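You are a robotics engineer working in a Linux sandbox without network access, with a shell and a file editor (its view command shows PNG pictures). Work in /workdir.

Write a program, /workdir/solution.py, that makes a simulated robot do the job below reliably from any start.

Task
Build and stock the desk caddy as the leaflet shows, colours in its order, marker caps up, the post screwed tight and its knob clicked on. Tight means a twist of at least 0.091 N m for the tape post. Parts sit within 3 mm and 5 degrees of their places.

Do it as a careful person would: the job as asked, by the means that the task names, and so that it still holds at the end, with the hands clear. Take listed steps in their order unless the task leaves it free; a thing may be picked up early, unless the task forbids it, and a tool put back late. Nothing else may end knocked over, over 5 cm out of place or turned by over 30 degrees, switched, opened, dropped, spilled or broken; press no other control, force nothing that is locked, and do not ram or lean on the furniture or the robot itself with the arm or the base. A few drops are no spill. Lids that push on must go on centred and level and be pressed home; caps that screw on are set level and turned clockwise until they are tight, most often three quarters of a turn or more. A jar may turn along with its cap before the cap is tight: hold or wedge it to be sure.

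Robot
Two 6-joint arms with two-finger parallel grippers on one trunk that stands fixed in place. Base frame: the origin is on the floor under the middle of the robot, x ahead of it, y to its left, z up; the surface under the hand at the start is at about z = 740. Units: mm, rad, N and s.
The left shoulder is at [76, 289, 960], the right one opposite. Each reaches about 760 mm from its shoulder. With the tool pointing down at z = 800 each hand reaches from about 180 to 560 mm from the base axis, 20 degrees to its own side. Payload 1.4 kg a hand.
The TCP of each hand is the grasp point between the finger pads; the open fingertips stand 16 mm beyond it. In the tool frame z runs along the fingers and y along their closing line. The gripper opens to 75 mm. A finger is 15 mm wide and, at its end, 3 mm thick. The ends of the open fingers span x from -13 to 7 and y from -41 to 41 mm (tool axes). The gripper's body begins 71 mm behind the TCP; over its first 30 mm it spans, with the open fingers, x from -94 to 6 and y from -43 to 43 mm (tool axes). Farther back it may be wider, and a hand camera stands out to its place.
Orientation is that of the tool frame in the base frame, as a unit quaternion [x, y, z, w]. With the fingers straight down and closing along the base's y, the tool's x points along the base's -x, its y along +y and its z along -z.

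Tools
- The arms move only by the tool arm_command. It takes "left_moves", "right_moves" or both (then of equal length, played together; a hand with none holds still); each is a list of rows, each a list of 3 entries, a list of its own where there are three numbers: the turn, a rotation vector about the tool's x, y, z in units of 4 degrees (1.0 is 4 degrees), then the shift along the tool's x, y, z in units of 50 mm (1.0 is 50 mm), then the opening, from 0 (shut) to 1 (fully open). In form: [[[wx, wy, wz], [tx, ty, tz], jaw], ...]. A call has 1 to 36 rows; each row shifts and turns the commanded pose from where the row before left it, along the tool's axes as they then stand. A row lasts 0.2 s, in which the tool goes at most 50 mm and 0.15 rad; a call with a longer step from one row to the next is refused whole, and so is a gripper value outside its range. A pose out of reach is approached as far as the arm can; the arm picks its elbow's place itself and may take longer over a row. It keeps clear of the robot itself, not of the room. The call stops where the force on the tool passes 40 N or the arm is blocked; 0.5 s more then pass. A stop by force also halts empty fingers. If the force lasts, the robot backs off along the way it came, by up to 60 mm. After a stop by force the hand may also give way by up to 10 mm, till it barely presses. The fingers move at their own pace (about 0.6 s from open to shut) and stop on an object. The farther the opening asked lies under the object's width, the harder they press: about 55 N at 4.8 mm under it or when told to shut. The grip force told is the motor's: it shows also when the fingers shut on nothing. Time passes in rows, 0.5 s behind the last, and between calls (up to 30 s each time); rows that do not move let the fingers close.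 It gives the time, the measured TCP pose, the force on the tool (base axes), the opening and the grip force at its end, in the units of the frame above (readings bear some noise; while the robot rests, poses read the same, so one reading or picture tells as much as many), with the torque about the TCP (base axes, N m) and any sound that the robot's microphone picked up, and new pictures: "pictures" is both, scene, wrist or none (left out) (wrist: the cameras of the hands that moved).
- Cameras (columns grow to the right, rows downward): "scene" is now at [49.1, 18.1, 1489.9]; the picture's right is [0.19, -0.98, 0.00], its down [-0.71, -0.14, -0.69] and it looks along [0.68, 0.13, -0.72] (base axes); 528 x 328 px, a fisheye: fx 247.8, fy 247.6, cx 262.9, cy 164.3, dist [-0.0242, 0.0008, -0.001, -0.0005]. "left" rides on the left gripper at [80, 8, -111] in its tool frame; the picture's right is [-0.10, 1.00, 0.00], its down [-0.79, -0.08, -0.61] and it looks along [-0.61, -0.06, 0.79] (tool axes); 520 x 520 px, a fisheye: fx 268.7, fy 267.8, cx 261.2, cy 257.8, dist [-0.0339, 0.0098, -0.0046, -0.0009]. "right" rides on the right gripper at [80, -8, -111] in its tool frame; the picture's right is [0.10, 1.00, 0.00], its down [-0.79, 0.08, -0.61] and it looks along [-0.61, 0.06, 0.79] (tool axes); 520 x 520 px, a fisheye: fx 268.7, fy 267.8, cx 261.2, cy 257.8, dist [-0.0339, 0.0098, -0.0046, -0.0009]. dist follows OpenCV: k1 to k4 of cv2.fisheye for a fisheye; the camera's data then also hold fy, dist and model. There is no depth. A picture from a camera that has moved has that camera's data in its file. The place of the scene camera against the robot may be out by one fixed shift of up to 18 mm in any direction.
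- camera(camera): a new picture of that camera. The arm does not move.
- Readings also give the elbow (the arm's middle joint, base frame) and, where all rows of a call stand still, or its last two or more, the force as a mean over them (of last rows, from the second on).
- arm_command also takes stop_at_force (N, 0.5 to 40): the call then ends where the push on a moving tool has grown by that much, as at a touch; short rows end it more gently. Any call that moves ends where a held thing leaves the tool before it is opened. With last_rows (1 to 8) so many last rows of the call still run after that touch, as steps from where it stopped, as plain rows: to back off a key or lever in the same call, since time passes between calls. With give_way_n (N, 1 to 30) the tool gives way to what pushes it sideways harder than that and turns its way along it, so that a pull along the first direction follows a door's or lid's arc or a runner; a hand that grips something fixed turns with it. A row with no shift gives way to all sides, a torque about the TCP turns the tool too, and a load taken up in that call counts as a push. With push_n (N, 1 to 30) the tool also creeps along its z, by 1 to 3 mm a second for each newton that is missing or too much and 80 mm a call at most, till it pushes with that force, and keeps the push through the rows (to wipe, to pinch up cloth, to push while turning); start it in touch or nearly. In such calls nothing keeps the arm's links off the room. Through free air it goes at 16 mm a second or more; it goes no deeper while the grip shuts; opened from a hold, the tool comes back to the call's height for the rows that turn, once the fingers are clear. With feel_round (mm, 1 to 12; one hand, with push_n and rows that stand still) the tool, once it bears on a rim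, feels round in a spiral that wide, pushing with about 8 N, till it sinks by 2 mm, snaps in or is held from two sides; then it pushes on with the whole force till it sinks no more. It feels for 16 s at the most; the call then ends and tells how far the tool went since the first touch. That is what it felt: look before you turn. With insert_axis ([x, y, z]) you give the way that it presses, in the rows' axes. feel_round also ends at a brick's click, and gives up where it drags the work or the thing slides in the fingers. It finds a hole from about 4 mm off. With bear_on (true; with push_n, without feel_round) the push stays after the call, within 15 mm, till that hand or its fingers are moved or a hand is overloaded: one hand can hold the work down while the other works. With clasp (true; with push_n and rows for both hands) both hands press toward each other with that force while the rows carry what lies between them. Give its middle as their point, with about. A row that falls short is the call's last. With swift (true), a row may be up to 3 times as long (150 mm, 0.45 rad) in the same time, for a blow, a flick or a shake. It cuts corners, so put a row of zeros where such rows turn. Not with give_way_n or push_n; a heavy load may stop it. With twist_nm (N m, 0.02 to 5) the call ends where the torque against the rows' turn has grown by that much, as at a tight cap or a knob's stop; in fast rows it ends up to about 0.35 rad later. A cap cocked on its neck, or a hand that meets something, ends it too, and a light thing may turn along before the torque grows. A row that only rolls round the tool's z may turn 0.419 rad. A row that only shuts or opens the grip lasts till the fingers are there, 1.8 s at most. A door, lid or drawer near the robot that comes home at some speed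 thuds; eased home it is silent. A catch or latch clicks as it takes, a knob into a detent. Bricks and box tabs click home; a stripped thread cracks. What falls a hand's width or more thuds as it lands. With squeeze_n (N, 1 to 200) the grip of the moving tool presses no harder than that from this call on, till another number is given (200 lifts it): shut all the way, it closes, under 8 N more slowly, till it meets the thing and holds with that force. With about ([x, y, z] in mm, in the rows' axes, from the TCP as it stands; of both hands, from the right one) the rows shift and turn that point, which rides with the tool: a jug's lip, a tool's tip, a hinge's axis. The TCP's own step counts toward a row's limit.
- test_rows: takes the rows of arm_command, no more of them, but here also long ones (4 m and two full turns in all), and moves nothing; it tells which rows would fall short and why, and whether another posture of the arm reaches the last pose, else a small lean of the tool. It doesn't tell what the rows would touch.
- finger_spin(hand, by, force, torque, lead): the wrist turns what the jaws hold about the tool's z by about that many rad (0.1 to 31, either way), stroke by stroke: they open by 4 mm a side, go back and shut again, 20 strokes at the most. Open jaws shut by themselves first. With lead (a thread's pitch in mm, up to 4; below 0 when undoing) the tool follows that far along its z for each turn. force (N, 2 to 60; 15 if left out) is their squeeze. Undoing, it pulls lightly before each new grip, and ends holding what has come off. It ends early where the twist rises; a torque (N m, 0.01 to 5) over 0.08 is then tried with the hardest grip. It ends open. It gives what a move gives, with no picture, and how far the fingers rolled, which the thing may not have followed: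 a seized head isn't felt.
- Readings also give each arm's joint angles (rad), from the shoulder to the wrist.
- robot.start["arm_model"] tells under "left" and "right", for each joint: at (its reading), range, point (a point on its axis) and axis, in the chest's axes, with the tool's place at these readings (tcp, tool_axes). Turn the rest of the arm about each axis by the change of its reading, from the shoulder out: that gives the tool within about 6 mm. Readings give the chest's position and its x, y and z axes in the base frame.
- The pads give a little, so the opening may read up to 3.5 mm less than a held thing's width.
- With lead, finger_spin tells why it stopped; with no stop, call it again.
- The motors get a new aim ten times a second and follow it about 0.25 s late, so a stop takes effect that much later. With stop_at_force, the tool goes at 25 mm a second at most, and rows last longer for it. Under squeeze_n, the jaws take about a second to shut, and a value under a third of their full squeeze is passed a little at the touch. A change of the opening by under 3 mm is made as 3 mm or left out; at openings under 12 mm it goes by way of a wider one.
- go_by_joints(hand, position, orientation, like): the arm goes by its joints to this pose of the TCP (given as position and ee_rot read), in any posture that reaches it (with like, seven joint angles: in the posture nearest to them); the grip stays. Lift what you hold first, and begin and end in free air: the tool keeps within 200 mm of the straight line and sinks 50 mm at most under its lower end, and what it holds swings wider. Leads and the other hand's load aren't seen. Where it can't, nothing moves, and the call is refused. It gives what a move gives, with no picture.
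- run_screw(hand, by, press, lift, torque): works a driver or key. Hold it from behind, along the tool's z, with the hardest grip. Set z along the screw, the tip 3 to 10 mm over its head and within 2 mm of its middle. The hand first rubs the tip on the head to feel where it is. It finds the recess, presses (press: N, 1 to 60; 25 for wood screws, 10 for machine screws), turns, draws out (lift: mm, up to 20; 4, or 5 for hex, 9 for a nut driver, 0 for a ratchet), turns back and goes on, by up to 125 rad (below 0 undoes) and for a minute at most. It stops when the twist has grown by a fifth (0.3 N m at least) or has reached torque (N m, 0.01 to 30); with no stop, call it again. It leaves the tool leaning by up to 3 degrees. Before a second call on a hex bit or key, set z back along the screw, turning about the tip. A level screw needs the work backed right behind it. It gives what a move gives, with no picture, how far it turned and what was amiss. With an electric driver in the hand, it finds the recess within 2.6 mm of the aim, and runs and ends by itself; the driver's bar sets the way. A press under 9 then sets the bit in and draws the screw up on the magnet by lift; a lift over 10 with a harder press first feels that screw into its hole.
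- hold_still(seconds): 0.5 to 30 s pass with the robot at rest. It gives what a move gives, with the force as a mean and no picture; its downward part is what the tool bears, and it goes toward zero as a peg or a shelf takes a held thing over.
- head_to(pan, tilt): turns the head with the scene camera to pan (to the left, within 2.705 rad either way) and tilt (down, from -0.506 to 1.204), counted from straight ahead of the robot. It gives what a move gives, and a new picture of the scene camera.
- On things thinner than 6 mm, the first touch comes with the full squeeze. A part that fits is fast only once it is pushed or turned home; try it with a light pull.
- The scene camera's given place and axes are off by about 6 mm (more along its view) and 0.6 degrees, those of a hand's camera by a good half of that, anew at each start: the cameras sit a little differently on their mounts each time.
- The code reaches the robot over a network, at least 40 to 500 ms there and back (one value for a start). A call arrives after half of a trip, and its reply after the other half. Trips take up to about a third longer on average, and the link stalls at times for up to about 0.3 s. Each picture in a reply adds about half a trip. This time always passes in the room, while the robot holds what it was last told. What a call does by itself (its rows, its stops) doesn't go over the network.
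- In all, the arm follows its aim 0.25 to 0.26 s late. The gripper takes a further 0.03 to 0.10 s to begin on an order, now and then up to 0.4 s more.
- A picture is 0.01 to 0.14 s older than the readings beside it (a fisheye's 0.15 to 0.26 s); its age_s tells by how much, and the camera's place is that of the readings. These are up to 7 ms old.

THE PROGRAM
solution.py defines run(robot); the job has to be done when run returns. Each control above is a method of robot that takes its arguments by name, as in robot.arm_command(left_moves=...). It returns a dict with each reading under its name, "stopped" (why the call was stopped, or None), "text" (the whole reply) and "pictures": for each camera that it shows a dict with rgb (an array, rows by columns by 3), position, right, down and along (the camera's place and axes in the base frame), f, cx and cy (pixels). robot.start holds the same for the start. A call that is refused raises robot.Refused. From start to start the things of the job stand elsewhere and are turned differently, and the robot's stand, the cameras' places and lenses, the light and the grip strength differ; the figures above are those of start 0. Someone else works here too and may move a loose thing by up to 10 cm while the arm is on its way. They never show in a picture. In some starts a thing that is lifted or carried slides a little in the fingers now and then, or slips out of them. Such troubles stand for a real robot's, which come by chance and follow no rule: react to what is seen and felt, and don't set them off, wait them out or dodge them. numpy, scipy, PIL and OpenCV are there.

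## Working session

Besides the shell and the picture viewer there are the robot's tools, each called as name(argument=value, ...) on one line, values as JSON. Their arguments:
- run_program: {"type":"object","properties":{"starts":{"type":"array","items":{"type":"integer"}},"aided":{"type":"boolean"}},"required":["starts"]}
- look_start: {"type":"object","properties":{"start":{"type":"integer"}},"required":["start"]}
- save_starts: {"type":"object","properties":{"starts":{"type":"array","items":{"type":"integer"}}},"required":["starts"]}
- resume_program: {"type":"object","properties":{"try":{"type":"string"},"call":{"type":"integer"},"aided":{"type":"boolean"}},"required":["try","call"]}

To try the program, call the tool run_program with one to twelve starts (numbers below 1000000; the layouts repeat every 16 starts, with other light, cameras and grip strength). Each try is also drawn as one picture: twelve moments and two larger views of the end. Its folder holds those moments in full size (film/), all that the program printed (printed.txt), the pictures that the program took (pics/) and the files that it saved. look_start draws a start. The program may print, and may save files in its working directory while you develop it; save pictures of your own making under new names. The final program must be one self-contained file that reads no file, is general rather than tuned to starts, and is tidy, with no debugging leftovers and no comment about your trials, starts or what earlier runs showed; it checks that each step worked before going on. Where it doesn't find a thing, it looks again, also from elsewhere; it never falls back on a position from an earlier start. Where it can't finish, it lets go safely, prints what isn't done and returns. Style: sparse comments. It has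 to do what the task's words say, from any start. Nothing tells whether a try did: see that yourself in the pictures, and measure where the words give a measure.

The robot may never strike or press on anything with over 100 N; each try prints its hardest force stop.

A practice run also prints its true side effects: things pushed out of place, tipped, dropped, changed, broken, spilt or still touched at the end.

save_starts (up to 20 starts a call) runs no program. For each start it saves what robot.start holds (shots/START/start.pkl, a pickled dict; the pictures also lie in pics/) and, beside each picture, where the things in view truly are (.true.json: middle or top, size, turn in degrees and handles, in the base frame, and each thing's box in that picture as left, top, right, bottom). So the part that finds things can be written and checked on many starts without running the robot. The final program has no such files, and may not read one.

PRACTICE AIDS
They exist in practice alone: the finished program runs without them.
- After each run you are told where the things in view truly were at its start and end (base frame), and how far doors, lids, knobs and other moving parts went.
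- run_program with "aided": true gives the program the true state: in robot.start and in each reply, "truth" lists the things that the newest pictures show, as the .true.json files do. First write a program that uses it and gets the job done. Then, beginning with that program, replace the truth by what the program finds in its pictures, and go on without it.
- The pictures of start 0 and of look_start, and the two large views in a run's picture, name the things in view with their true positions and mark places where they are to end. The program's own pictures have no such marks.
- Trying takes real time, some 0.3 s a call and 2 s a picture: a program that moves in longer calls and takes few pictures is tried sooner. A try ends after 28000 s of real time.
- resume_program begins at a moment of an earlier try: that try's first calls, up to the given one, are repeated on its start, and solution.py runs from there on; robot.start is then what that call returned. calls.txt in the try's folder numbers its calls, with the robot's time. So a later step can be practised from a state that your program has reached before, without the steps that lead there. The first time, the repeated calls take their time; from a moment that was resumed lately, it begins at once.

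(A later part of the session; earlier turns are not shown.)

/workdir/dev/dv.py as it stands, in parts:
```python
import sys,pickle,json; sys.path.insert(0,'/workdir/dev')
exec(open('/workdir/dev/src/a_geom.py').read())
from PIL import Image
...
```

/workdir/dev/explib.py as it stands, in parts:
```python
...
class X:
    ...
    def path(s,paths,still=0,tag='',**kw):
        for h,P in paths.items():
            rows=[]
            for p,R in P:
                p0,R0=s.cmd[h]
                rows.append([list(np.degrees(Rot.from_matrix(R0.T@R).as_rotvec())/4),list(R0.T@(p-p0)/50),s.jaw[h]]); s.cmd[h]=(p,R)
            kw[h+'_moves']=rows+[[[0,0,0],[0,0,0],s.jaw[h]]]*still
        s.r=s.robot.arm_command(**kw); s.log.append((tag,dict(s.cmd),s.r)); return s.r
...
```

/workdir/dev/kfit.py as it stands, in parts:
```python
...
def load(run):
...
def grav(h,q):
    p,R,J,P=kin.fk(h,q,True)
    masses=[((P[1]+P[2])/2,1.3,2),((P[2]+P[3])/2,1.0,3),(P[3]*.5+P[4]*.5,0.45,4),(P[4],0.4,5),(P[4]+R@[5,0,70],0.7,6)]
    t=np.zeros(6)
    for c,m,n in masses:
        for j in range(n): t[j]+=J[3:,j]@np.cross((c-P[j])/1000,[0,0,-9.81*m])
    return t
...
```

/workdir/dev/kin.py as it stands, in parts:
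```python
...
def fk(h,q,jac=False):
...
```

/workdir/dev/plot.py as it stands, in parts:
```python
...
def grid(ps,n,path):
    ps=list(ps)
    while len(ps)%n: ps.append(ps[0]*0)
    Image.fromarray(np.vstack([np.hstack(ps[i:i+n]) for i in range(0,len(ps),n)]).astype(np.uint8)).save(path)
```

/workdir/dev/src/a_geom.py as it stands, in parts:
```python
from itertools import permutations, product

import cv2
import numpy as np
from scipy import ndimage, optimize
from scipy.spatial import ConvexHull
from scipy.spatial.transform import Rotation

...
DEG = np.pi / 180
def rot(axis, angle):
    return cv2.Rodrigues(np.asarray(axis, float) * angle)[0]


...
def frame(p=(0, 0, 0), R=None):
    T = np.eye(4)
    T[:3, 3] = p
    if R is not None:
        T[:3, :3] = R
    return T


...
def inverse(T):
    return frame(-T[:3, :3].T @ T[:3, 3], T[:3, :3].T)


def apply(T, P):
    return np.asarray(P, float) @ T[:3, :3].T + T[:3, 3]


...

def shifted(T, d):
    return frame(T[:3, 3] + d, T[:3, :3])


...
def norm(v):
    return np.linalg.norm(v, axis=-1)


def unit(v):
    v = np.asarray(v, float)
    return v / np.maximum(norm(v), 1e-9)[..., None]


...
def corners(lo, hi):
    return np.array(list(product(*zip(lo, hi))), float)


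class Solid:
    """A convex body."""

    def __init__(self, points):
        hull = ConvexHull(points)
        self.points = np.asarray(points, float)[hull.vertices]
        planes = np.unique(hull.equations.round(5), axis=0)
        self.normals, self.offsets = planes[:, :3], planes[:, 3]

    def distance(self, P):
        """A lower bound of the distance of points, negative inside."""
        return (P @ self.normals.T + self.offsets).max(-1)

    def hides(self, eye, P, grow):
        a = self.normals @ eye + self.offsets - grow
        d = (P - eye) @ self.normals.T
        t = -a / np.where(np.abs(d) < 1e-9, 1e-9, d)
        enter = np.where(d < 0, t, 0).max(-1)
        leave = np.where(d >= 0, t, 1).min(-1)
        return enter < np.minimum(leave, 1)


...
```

View /workdir/tmp/a.png

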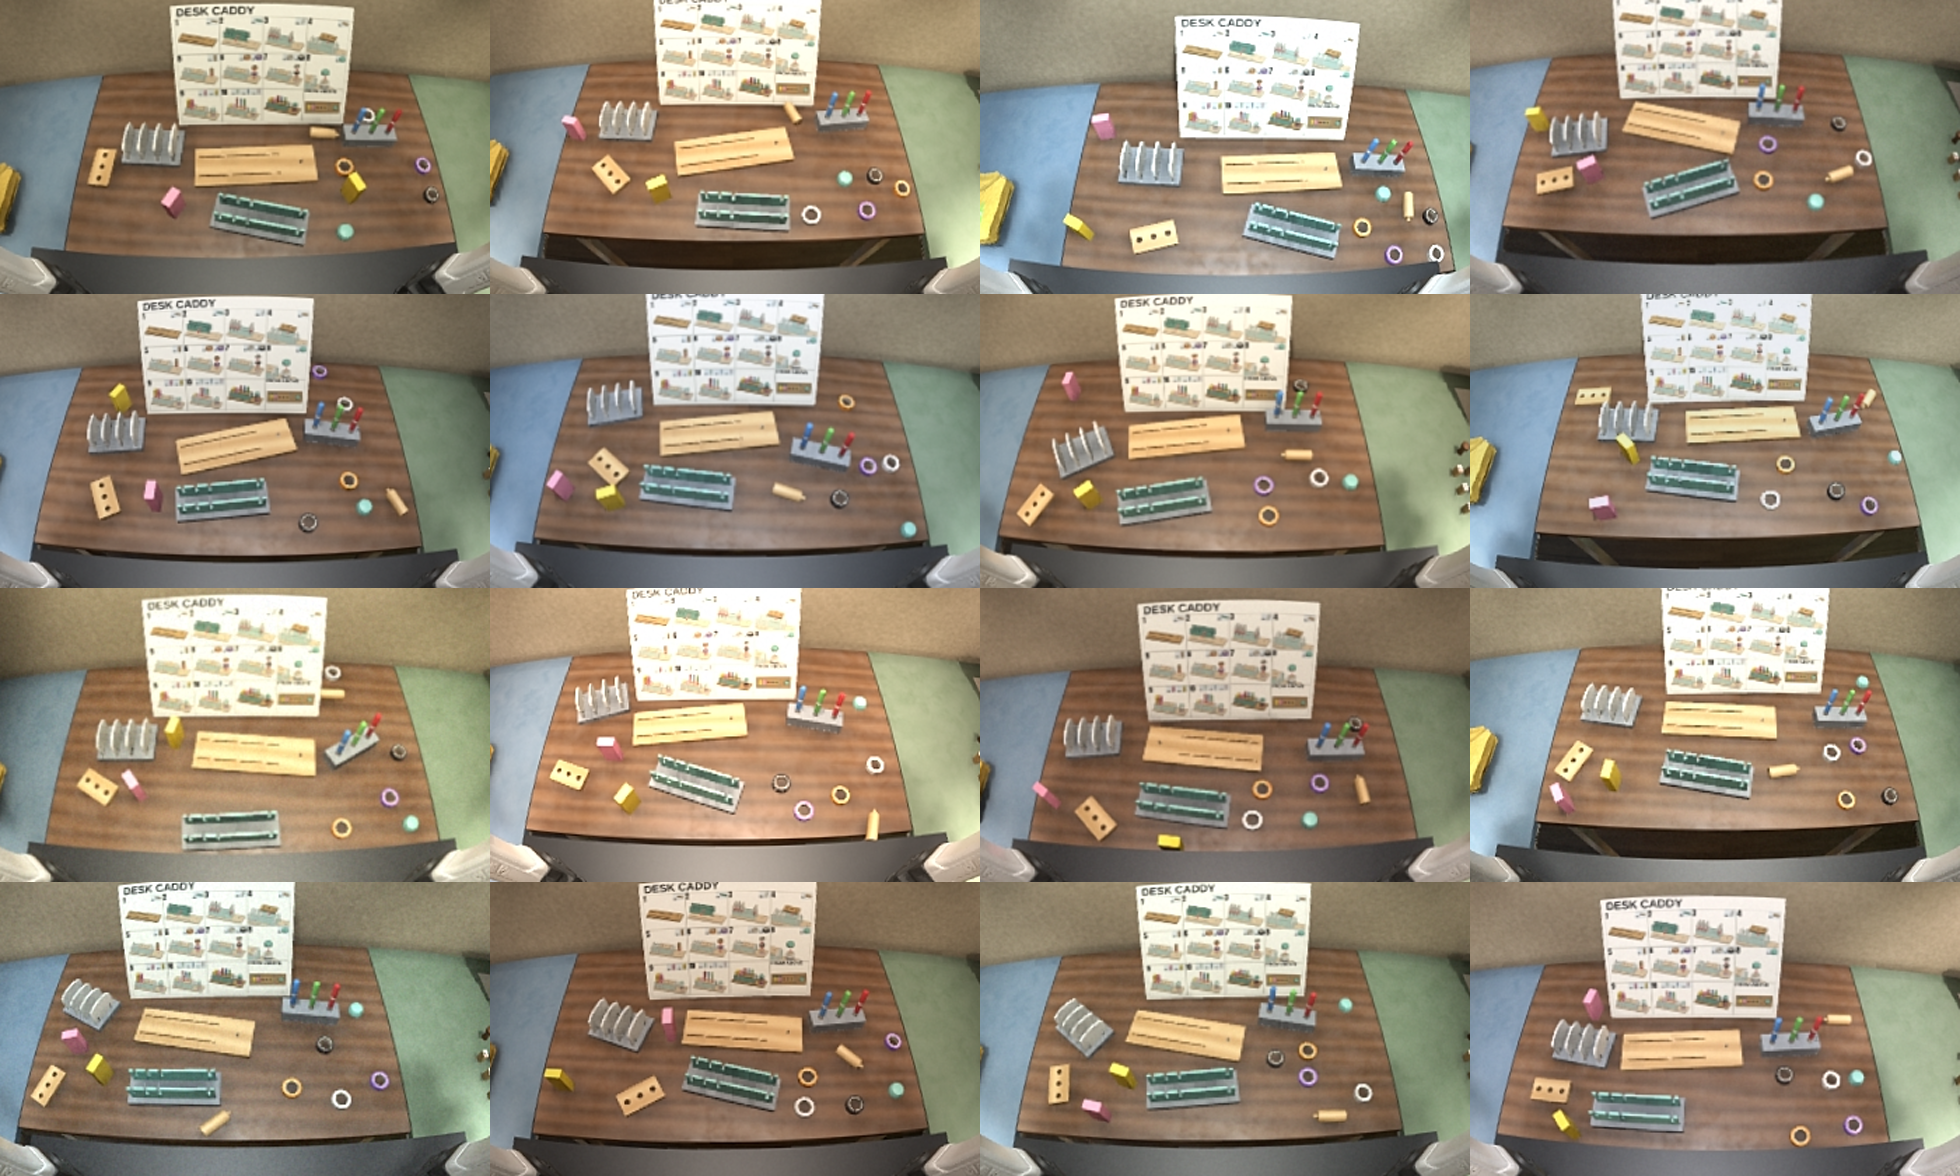

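```bash
cd /workdir/dev; cp src/a_geom.py old_geom.py; sed -i "s#/workdir/dev/src/a_geom.py#/workdir/dev/old_geom.py#" dv.py
python - <<'E'
s=open('src/a_geom.py').read()
s=s[:s.index('class Solid:')]
s=s.replace('''from itertools import permutations, product

import cv2
import numpy as np
from scipy import ndimage, optimize
from scipy.spatial import ConvexHull
''','''"""Builds and stocks the desk caddy. Units: mm, rad, N."""
from functools import cached_property
from itertools import permutations, product

import cv2
import numpy as np
from scipy.linalg import block_diag
from scipy.spatial import ConvexHull
''')
s=s.replace('''    return frame(-T[:3, :3].T @ T[:3, 3], T[:3, :3].T)
''','''    out = np.array(T)
    out[..., :3, :3] = np.swapaxes(T[..., :3, :3], -1, -2)
    out[..., :3, 3:] = -out[..., :3, :3] @ T[..., :3, 3:]
    return out
''').replace('''    return np.asarray(P, float) @ T[:3, :3].T + T[:3, 3]
''','''    """Points moved by one frame, or by each of several."""
    return np.asarray(P, float) @ np.swapaxes(T[..., :3, :3], -1, -2) + (T[:3, 3] if T.ndim == 2 else T[..., None, :3, 3])
''').replace('''def shifted(T, d):
    return frame(T[:3, 3] + d, T[:3, :3])
''','''def adjoint(T):
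    """Turns a small motion in the frame's own axes into one about the origin."""
    R = T[:3, :3]
    return np.block([[R, np.cross(T[:3, 3], R.T).T], [np.zeros((3, 3)), R]])


def shifted(T, d):
    out = np.array(T)
    out[..., :3, 3] += d
    return out
''')
s+='''def grid(*axes):
    return np.array(list(product(*axes)), float)


def rectangle(lo, hi):
    return [(lo[0], lo[1]), (hi[0], lo[1]), (hi[0], hi[1]), (lo[0], hi[1])]


def spokes(n):
    a = np.arange(n) * 2 * np.pi / n
    return np.c_[np.cos(a), np.sin(a), 0 * a]


def rod(a, b, radius):
    """Points round the two ends of a cylinder."""
    u = unit(np.cross(np.subtract(b, a), (0.3, 0.5, 0.8)))
    rim = radius * spokes(10)[:, :2] @ [u, unit(np.cross(np.subtract(b, a), u))]
    return np.r_[a + rim, b + rim]


class Solid:
    """A convex body."""

    def __init__(self, points):
        hull = ConvexHull(points)
        self.points = np.asarray(points, float)[hull.vertices]
        self.facets = hull.points[hull.simplices]
        planes = np.unique(hull.equations.round(4), axis=0)
        self.normals, self.offsets = planes[:, :3], planes[:, 3]
        self.centre = (self.points.min(0) + self.points.max(0)) / 2
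        self.radius = norm(self.points - self.centre).max()

    def distance(self, P):
        """A lower bound of the distance of points, negative inside."""
        return (P @ self.normals.T + self.offsets).max(-1)

    def hides(self, eye, P, grow):
        a = self.normals @ eye + self.offsets - grow
        d = (P - eye) @ self.normals.T
        t = -a / np.where(np.abs(d) < 1e-9, 1e-9, d)
        enter = np.where(d < 0, t, 0).max(-1)
        leave = np.where(d >= 0, t, 1).min(-1)
        return enter < np.minimum(leave, 1)

    def skin(self, step):
        """Points all over the surface, about a step apart."""
        P = [self.points]
        for facet in self.facets:
            n = int(norm(facet - np.roll(facet, 1, 0)).max() / step * 2) + 1
            w = np.argwhere(np.add.outer(range(n + 1), range(n + 1)) <= n) / n
            P.append(facet[0] + w @ (facet[1:] - facet[0]))
        P = np.concatenate(P)
        first = np.unique(np.round(P / step), axis=0, return_index=True)[1]
        return P[np.union1d(first, np.arange(len(self.points)))]


class Shape:
    """A part as its sharp edges, its curved faces, spots of its colour and the convex bodies that fill it."""

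    def __init__(self):
        self.edges = np.zeros((0, 4, 3))
        self.curved = np.zeros((0, 2, 3))
        self.spots = np.zeros((0, 2, 3))
        self.solids = []

    def line(self, a, b, n1, n2, step=2.5):
        a, b = np.asarray(a, float), np.asarray(b, float)
        n = max(1, int(norm(b - a) / step))
        rows = np.tile(np.array([a, unit(b - a), n1, n2], float), (n, 1, 1))
        rows[:, 0] += np.outer((np.arange(n) + 0.5) / n, b - a)
        self.edges = np.concatenate([self.edges, rows])
        return self

    def prism(self, outline, lo, hi, axes=(X, Y, Z), hole=False):
        """Edges of a counter-clockwise outline in the first two axes, drawn out along the third."""
        u, v, w = axes
        P = np.array([a * u + b * v for a, b in outline])
        out = [np.cross(unit(b - a), np.cross(u, v)) for a, b in zip(P, np.roll(P, -1, 0))]
        for i, (a, b) in enumerate(zip(P, np.roll(P, -1, 0))):
            self.line(a + hi * w, b + hi * w, w, -out[i] if hole else out[i])
            if not hole:
                self.line(a + lo * w, b + lo * w, -w, out[i])
                if out[i] @ out[i - 1] < 0.8:
                    self.line(a + lo * w, a + hi * w, out[i], out[i - 1])
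        return self

    def fill(self, points):
        self.solids.append(Solid(points))
        return self

    def box(self, lo, hi):
        return self.prism(rectangle(lo, hi), lo[2], hi[2]).fill(corners(lo, hi))

    def circle(self, radius, z, up, x=0.0, hole=False):
        out = spokes(max(12, int(3 * radius)))
        rows = np.stack([radius * out + (x, 0, z), np.cross(Z, out), 0 * out + up * Z, -out if hole else out], 1)
        self.edges = np.concatenate([self.edges, rows])
        return self

    def lathe(self, profile, x=0.0):
        """A convex round body from its rising profile of radius and height."""
        profile, out = np.array(profile, float), spokes(48)
        for a, b in zip(profile, profile[1:]):
            n, (dr, dz) = max(1, int(norm(b - a) / 2.2)), unit(b - a)
            for t in (np.arange(n) + 0.5) / n:
                r, z = a + t * (b - a)
                self.curved = np.concatenate([self.curved, np.stack([r * out + (x, 0, z), dz * out - dr * Z], 1)])
        return self.fill(np.concatenate([r * spokes(16) + (x, 0, z) for r, z in profile]))

    def cylinder(self, radius, lo, hi):
        return self.lathe([(radius, lo), (radius, hi)]).circle(radius, lo, -1).circle(radius, hi, 1)

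    def paint(self, P, normals):
        self.spots = np.concatenate([self.spots, np.stack([P, 0 * P + normals], 1)])
        return self

    def contour(self, eye):
        """Points and directions of the outlines that face an eye."""
        facing = np.einsum("nkj,nj->nk", self.edges[:, 2:], unit(eye - self.edges[:, 0]))
        sharp = self.edges[facing.max(1) > 0.03]
        sight = unit(eye - self.curved[:, 0])
        grazing = np.abs((self.curved[:, 1] * sight).sum(1)) < 0.066
        along = np.cross(self.curved[grazing, 1], sight[grazing])
        return np.r_[sharp[:, 0], self.curved[grazing, 0]], np.r_[sharp[:, 1], along]

    def facing_spots(self, eye):
        return self.spots[(unit(eye - self.spots[:, 0]) * self.spots[:, 1]).sum(1) > 0.25, 0]

    @cached_property
    def points(self):
        return np.concatenate([solid.points for solid in self.solids])

    @cached_property
    def skin(self):
        return np.concatenate([solid.skin(6.0) for solid in self.solids])

    @cached_property
    def centre(self):
        return (self.points.min(0) + self.points.max(0)) / 2

    @cached_property
    def radius(self):
        return norm(self.points - self.centre).max()
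'''
open('src/a_geom.py','w').write(s)
E
cat > src/b_parts.py <<'E'
# ---------------------------------------------------------------- parts

TABLE = 740.0
BASE_TOP, GROOVE_FLOOR, GROOVE_X, GROOVE_Y, STUD_X = 13.5, 7.5, -37.3, 25.0, 106.5
WALL_TOP, SLOTS = 56.8, (-81.7, -52.6, -23.6, 81.7)
HOLES = (-32.0, 0.0, 32.0)
RACK_FLOOR = 4.0
POST_RADIUS, POST_LENGTH = 12.8, 63.0
ROLL_HEIGHT = 15.0
LEAFLET_SIZE, LEAFLET_LEAN = (427.0, 304.0), 29.5 * DEG
ROLL_COLOURS = ("purple", "orange", "black", "white")
MEMO_COLOURS = ("yellow", "pink")
MARKER_COLOURS = ("red", "blue", "green")
UPRIGHT = (X, Z, -Y)


def base_shape():
    shape = Shape().box((-141, -48, 0), (141, 48, BASE_TOP))
    for y in (-GROOVE_Y, GROOVE_Y):
        shape.prism(rectangle((GROOVE_X - 94.1, y - 3.1), (GROOVE_X + 94.1, y + 3.1)), 0, BASE_TOP, hole=True)
    shape.lathe([(3, BASE_TOP), (3, 23), (0.8, 26)], STUD_X)
    return shape.paint(grid(np.linspace(-132, 132, 12), (-40, -10, 10, 40), [BASE_TOP]), Z)


def long_wall_shape():
    outline, top = [(-93.5, 0), (93.5, 0), (93.5, WALL_TOP)], WALL_TOP
    for x in SLOTS[::-1]:
        outline += [(x + 4.5, top), (x + 3, top - 1.5), (x + 3, 31.6), (x - 3, 31.6), (x - 3, top - 1.5), (x - 4.5, top)]
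    shape = Shape().prism(outline + [(-93.5, top)], -2.5, 2.5, UPRIGHT).fill(corners((-93.5, -2.5, 0), (93.5, 2.5, 31.6)))
    for a, b in zip((-96.5,) + SLOTS, SLOTS + (96.5,)):
        shape.fill(corners((a + 3, -2.5, 30), (b - 3, 2.5, top)))
    for side in (-1, 1):
        shape.paint(grid((-88, -67, -38, -8, 15, 40, 67, 88), [2.5 * side], (22, 45)), side * Y)
    return shape.paint(grid((-67, -38, -8, 15, 40, 67), [0], [top]), Z)


def cross_wall_shape():
    arch = [(39 * np.cos(a), 51.4 + 14.4 * np.sin(a)) for a in np.linspace(0, np.pi, 19)]
    outline = [(-39, 0)]
    for x in (-GROOVE_Y, GROOVE_Y):
        outline += [(x - 3.05, 0), (x - 3.05, 26), (x + 3.05, 26), (x + 3.05, 0)]
    shape = Shape().prism(outline + [(39, 0)] + arch, -2.5, 2.5, UPRIGHT)
    shape.fill([(x, y, z) for x, z in arch[::2] + [(-39, 26), (39, 26)] for y in (-2.5, 2.5)])
    for a, b in ((-39, -28.05), (-21.95, 21.95), (28.05, 39)):
        shape.fill(corners((a, -2.5, 0), (b, 2.5, 28)))
    for side in (-1, 1):
        shape.paint(grid((-30, -10, 10, 30), [2.5 * side], (36, 52)), side * Y)
    return shape.paint(np.array([(x, 0, z) for x, z in arch[5:14:2]]), Z)


def rack_shape(x, y, z):
    shape = Shape().box((-x, -y, 0), (x, y, z))
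    top = np.r_[grid(np.linspace(5 - x, x - 5, 6), (5 - y, y - 5), [z]), grid((5 - x, x - 5), np.linspace(5 - y, y - 5, 5), [z])]
    return shape.paint(top, Z)


def plate_shape():
    shape = Shape().box((-49.5, -27.7, 6.3), (49.5, 27.7, 16)).fill(corners((-46, -20, 0), (46, 20, 7)))
    for x in HOLES:
        shape.circle(7.2, 16, 1, x, hole=True)
    return shape.paint(np.r_[grid((-43, -21, 0, 21, 43), (-21, 21), [16]), grid((-16, 16), [0], [16])], Z)


def post_shape():
    r, h = POST_RADIUS, POST_LENGTH
    shape = Shape().lathe([(r - 1, 0), (r, 1), (r, h - 3), (r - 3, h)]).circle(r - 1, 0, -1).lathe([(3.5, h), (3.5, h + 7)])
    for z in (8, 24, 40, 54):
        shape.paint(r * spokes(10) + z * Z, spokes(10))
    return shape


def knob_shape():
    dome = [(17 * np.cos(a), 12 + 12 * np.sin(a)) for a in np.linspace(-0.9, 1.3, 18)]
    shape = Shape().lathe(dome)
    return shape.paint(8 * spokes(8) + 22 * Z, Z).paint(17 * spokes(8) + 12 * Z, spokes(8))


def roll_shape():
    shape = Shape().cylinder(21, 0, ROLL_HEIGHT).circle(14.4, ROLL_HEIGHT, 1, hole=True)
    return shape.paint(18.8 * spokes(16) + ROLL_HEIGHT * Z, Z).paint(21 * spokes(16) + 7.5 * Z, spokes(16))


def memo_shape():
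    shape = Shape().box((-10.35, -20.8, 0), (10.35, 20.8, 77.8)).paint(grid((-5, 5), (-15, 0, 15), [77.8]), Z)
    for side in (-1, 1):
        shape.paint(grid([10.35 * side], (-14, 14), (10, 40, 68)), side * X)
        shape.paint(grid([0], [20.8 * side], (10, 40, 68)), side * Y)
    return shape


def marker_shape():
    shape = Shape().lathe([(5.5, 0), (6.7, 1.5), (6.7, 82)]).lathe([(7, 82), (7, 120), (5.5, 122.5)])
    for z in (60, 92, 102, 112):
        shape.paint(7 * spokes(10) + z * Z, spokes(10))
    return shape


def leaflet_shape():
    (w, h), (across, up, out) = LEAFLET_SIZE, LEAFLET_PLANE[:3, :3].T
    shape = Shape().prism(rectangle((-w / 2, 0), (w / 2, h)), -0.1, 0, (across, up, out))
    shape.fill(apply(LEAFLET_PLANE, corners((-w / 2, 0, -3), (w / 2, h, 0))))
    return shape.paint(apply(LEAFLET_PLANE, grid(np.linspace(5 - w / 2, w / 2 - 5, 9), np.linspace(5, h - 5, 6), [0])), out)


def finger_shape(side):
    """One finger of the shut hand, in the tool's axes."""
    inner, outer = [(5, 0, 16), (5, 0, -2), (5, 3.8, -53)], [(5, 2.4, 16), (5, 8.2, -6), (5, 24.2, -48)]
    back = [(-3, 0, 16), (-13, 0, 4), (-34, 1.6, -24)]
    inner, outer, back = (np.array(P, float) * (1, side, 1) for P in (inner, outer, back))
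    shape = Shape()
    for P, normal in ((outer, side * Y), (back, -side * Y), (inner, -side * Y)):
        for a, b in zip(P, P[1:]):
            shape.line(a, b, normal, normal if P is back else X)
    shape.line(inner[0], outer[0], X, X, 1.0)
    shape.fill(np.r_[inner[:2], outer[:2], back[:2], np.array([(-3, 2.4, 16), (-20, 0, -6), (-20, 6, -6)]) * (1, side, 1)])
    root = [(5, 0, -2), (5, 8.2, -6), (-20, 0, -6), (-20, 6, -6), (5, 4, -60), (5, 25.5, -60), (5, 24.2, -48), (-62, 4, -60),
            (-62, 25.5, -60), (-56, 4, -50), (-56, 12, -50)]
    shape.fill(np.array(root) * (1, side, 1))
    return shape.fill(corners((-96, 3 * side, -72), (5, 26 * side, -55)))


def palm_shape():
    shape = Shape().fill(corners((-96, -44, -84), (7, 44, -61))).fill(rod((-44, 0, -80), (-44, 0, -200), 32))
    return shape.fill(corners((-96, -18, -104), (-70, 18, -80)))


LEAFLET_PLANE = frame(R=rot(Y, LEAFLET_LEAN) @ np.array([-Y, Z, -X]).T)
SHAPES = {
    "base": base_shape(), "long wall": long_wall_shape(), "cross wall": cross_wall_shape(), "plate": plate_shape(),
    "post": post_shape(), "knob": knob_shape(), "roll": roll_shape(), "memo": memo_shape(), "marker": marker_shape(),
    "long rack": rack_shape(103, 38, 15.3), "cross rack": rack_shape(48.2, 74.2, 15), "marker rack": rack_shape(69.5, 21.8, 34.3),
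    "leaflet": leaflet_shape(), "left finger": finger_shape(-1), "right finger": finger_shape(1), "palm": palm_shape(),
}
E
cat > src/c_kin.py <<'E'
# ---------------------------------------------------------------- arm geometry

DOWN = np.diag([-1.0, 1.0, -1.0])
JOINT_LOW = np.array([-2.583, -1.536, 0.035, -1.536, 0.035, -2.059])
JOINT_HIGH = np.array([3.019, 2.059, 3.054, 1.536, 3.107, 2.059])
UPPER_ARM, FOREARM, WRIST_LINK, HAND = 264.0, np.array([-60.0, 0, 245]), 74.0, np.array([44.0, 0, 166.3])
FULL_STRETCH = UPPER_ARM + norm(FOREARM)


def spin(axis, angles):
    """Rotations about a base axis (0, 1 or 2), for any number of angles."""
    R = np.zeros(np.shape(angles) + (3, 3))
    i, j = (axis + 1) % 3, (axis + 2) % 3
    R[..., axis, axis] = 1
    R[..., i, i] = R[..., j, j] = np.cos(angles)
    R[..., j, i] = np.sin(angles)
    R[..., i, j] = -R[..., j, i]
    return R


def shoulder(side):
    return np.array([60.0, 300.0 * side, 960.0])


def linkage(side, q):
    """The tool's pose, and a point and the direction of each joint's axis; side is 1 on the left, -1 on the right."""
    R1 = spin(2, -side * q[..., 0])
    R2 = R1 @ spin(1, q[..., 1])
    R3 = R2 @ spin(1, q[..., 2])
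    R4 = R3 @ spin(1, q[..., 3])
    R5 = R4 @ spin(0, -side * q[..., 4])
    R = R5 @ spin(1, q[..., 5]) @ spin(0, side * np.pi / 2)
    steps = [0 * R1[..., 0] + shoulder(side), 20 * R1[..., 0], UPPER_ARM * R2[..., 2], R3 @ FOREARM, WRIST_LINK * R4[..., 2]]
    points = np.cumsum(np.stack(steps + [0 * steps[0]], -2), -2)
    axes = np.stack([-side * R1[..., 2], R1[..., 1], R1[..., 1], R1[..., 1], -side * R4[..., 0], R5[..., 1]], -2)
    T = np.zeros(R.shape[:-2] + (4, 4))
    T[..., :3, :3], T[..., :3, 3], T[..., 3, 3] = R, points[..., 5, :] + R @ HAND, 1
    return T, points, axes


def joints_for(side, T):
    """The joint angles for a pose of the tool, and how much farther the arm could stretch."""
    R = T[..., :3, :3]
    x, y, z = np.moveaxis(T[..., :3, 3] - R @ HAND - shoulder(side), -1, 0)
    heading = np.arctan2(y, x)
    M = spin(2, -heading) @ R
    pitch = np.arctan2(M[..., 0, 2], M[..., 2, 2]) % (2 * np.pi)
    q5 = np.arccos(np.clip(-side * M[..., 1, 2], -1, 1))
    N = spin(0, side * q5) @ spin(1, -pitch) @ M @ spin(0, -side * np.pi / 2)
    out, up = np.hypot(x, y) - 20 - WRIST_LINK * np.sin(pitch), z - WRIST_LINK * np.cos(pitch)
    span, fore = np.hypot(out, up), norm(FOREARM)
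    bend = np.arccos(np.clip((span ** 2 - UPPER_ARM ** 2 - fore ** 2) / (2 * UPPER_ARM * fore), -1, 1))
    q2 = np.arctan2(out, up) - np.arctan2(fore * np.sin(bend), UPPER_ARM + fore * np.cos(bend))
    q3 = bend + np.arctan2(-FOREARM[0], FOREARM[2])
    q = np.stack([-side * heading, q2, q3, pitch - q2 - q3, q5, np.arctan2(N[..., 0, 2], N[..., 0, 0])], -1)
    return q, FULL_STRETCH - span


def joint_loads(side, q):
    """Rough torques of the arm's own weight, in N m."""
    T, P, axes = linkage(side, q)
    centres = [(P[..., 1, :] + P[..., 2, :]) / 2, (P[..., 2, :] + P[..., 3, :]) / 2, (P[..., 3, :] + P[..., 4, :]) / 2,
               P[..., 4, :], P[..., 4, :] + T[..., :3, :3] @ (5, 0, 70)]
    levers = axes[..., 1:2] * X - axes[..., :1] * Y
    return sum(0.00981 * mass * ((centre[..., None, :] - P) * levers).sum(-1) * (np.arange(6) < i + 2)
               for i, (centre, mass) in enumerate(zip(centres, (1.3, 1.0, 0.45, 0.4, 0.7))))
E
cat > lib.py <<'E'
import sys,glob,pickle,time,os
sys.path.insert(0,'/workdir/dev')
for _f in sorted(glob.glob('/workdir/dev/src/*.py')): exec(compile(open(_f).read(),_f,'exec'))
from PIL import Image
np.set_printoptions(precision=2,suppress=True,linewidth=200)
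def save(im,path): Image.fromarray(np.clip(np.asarray(im),0,255).astype(np.uint8)).save(path)
def tile(ims,n):
    ims=list(ims); h=max(i.shape[0] for i in ims); w=max(i.shape[1] for i in ims)
    ims=[np.pad(i,((0,h-i.shape[0]),(0,w-i.shape[1]),(0,0))) for i in ims]
    while len(ims)%n: ims.append(ims[0]*0)
    return np.vstack([np.hstack(ims[i:i+n]) for i in range(0,len(ims),n)])
def survey_log(s): return pickle.load(open(glob.glob(f'/workdir/runs/01[01]_start{s}')[0]+'/log.pkl','rb'))
E
python -c "
from lib import *
import kin,kfit
q=np.array([.3,.4,1.3,1.1,1.3,.5])
for h,s in (('left',1),('right',-1)):
    T=linkage(s,q)[0]; print(np.abs(T-frame(*kin.fk(h,q))).max(), joints_for(s,T), joint_loads(s,q), kfit.grav(h,q), joint_loads(s,np.array([q,q])).shape)
print({k:(len(v.edges),len(v.curved),len(v.skin)) for k,v in SHAPES.items()})
"
```

```text
0.0 (array([0.3, 0.4, 1.3, 1.1, 1.3, 0.5]), np.float64(70.7625001551645)) [ 0.    8.72  5.49  0.45  0.14 -0.01] [ 0.    8.72  5.49  0.45  0.14 -0.01] (2, 6)
0.0 (array([0.3, 0.4, 1.3, 1.1, 1.3, 0.5]), np.float64(70.7625001551645)) [ 0.    8.72  5.49  0.45  0.14 -0.01] [ 0.    8.72  5.49  0.45  0.14 -0.01] (2, 6)
{'base': (928, 240, 1844), 'long wall': (584, 0, 387), 'cross wall': (294, 0, 205), 'plate': (319, 0, 664), 'post': (35, 1488, 255), 'knob': (0, 816, 302), 'roll': (169, 288, 126), 'memo': (220, 0, 310), 'marker': (0, 2640, 244), 'long rack': (472, 0, 1094), 'cross rack': (412, 0, 930), 'marker rack': (340, 0, 770), 'leaflet': (1168, 0, 6507), 'left finger': (75, 0, 578), 'right finger': (75, 0, 578), 'palm': (0, 0, 1866)}
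```

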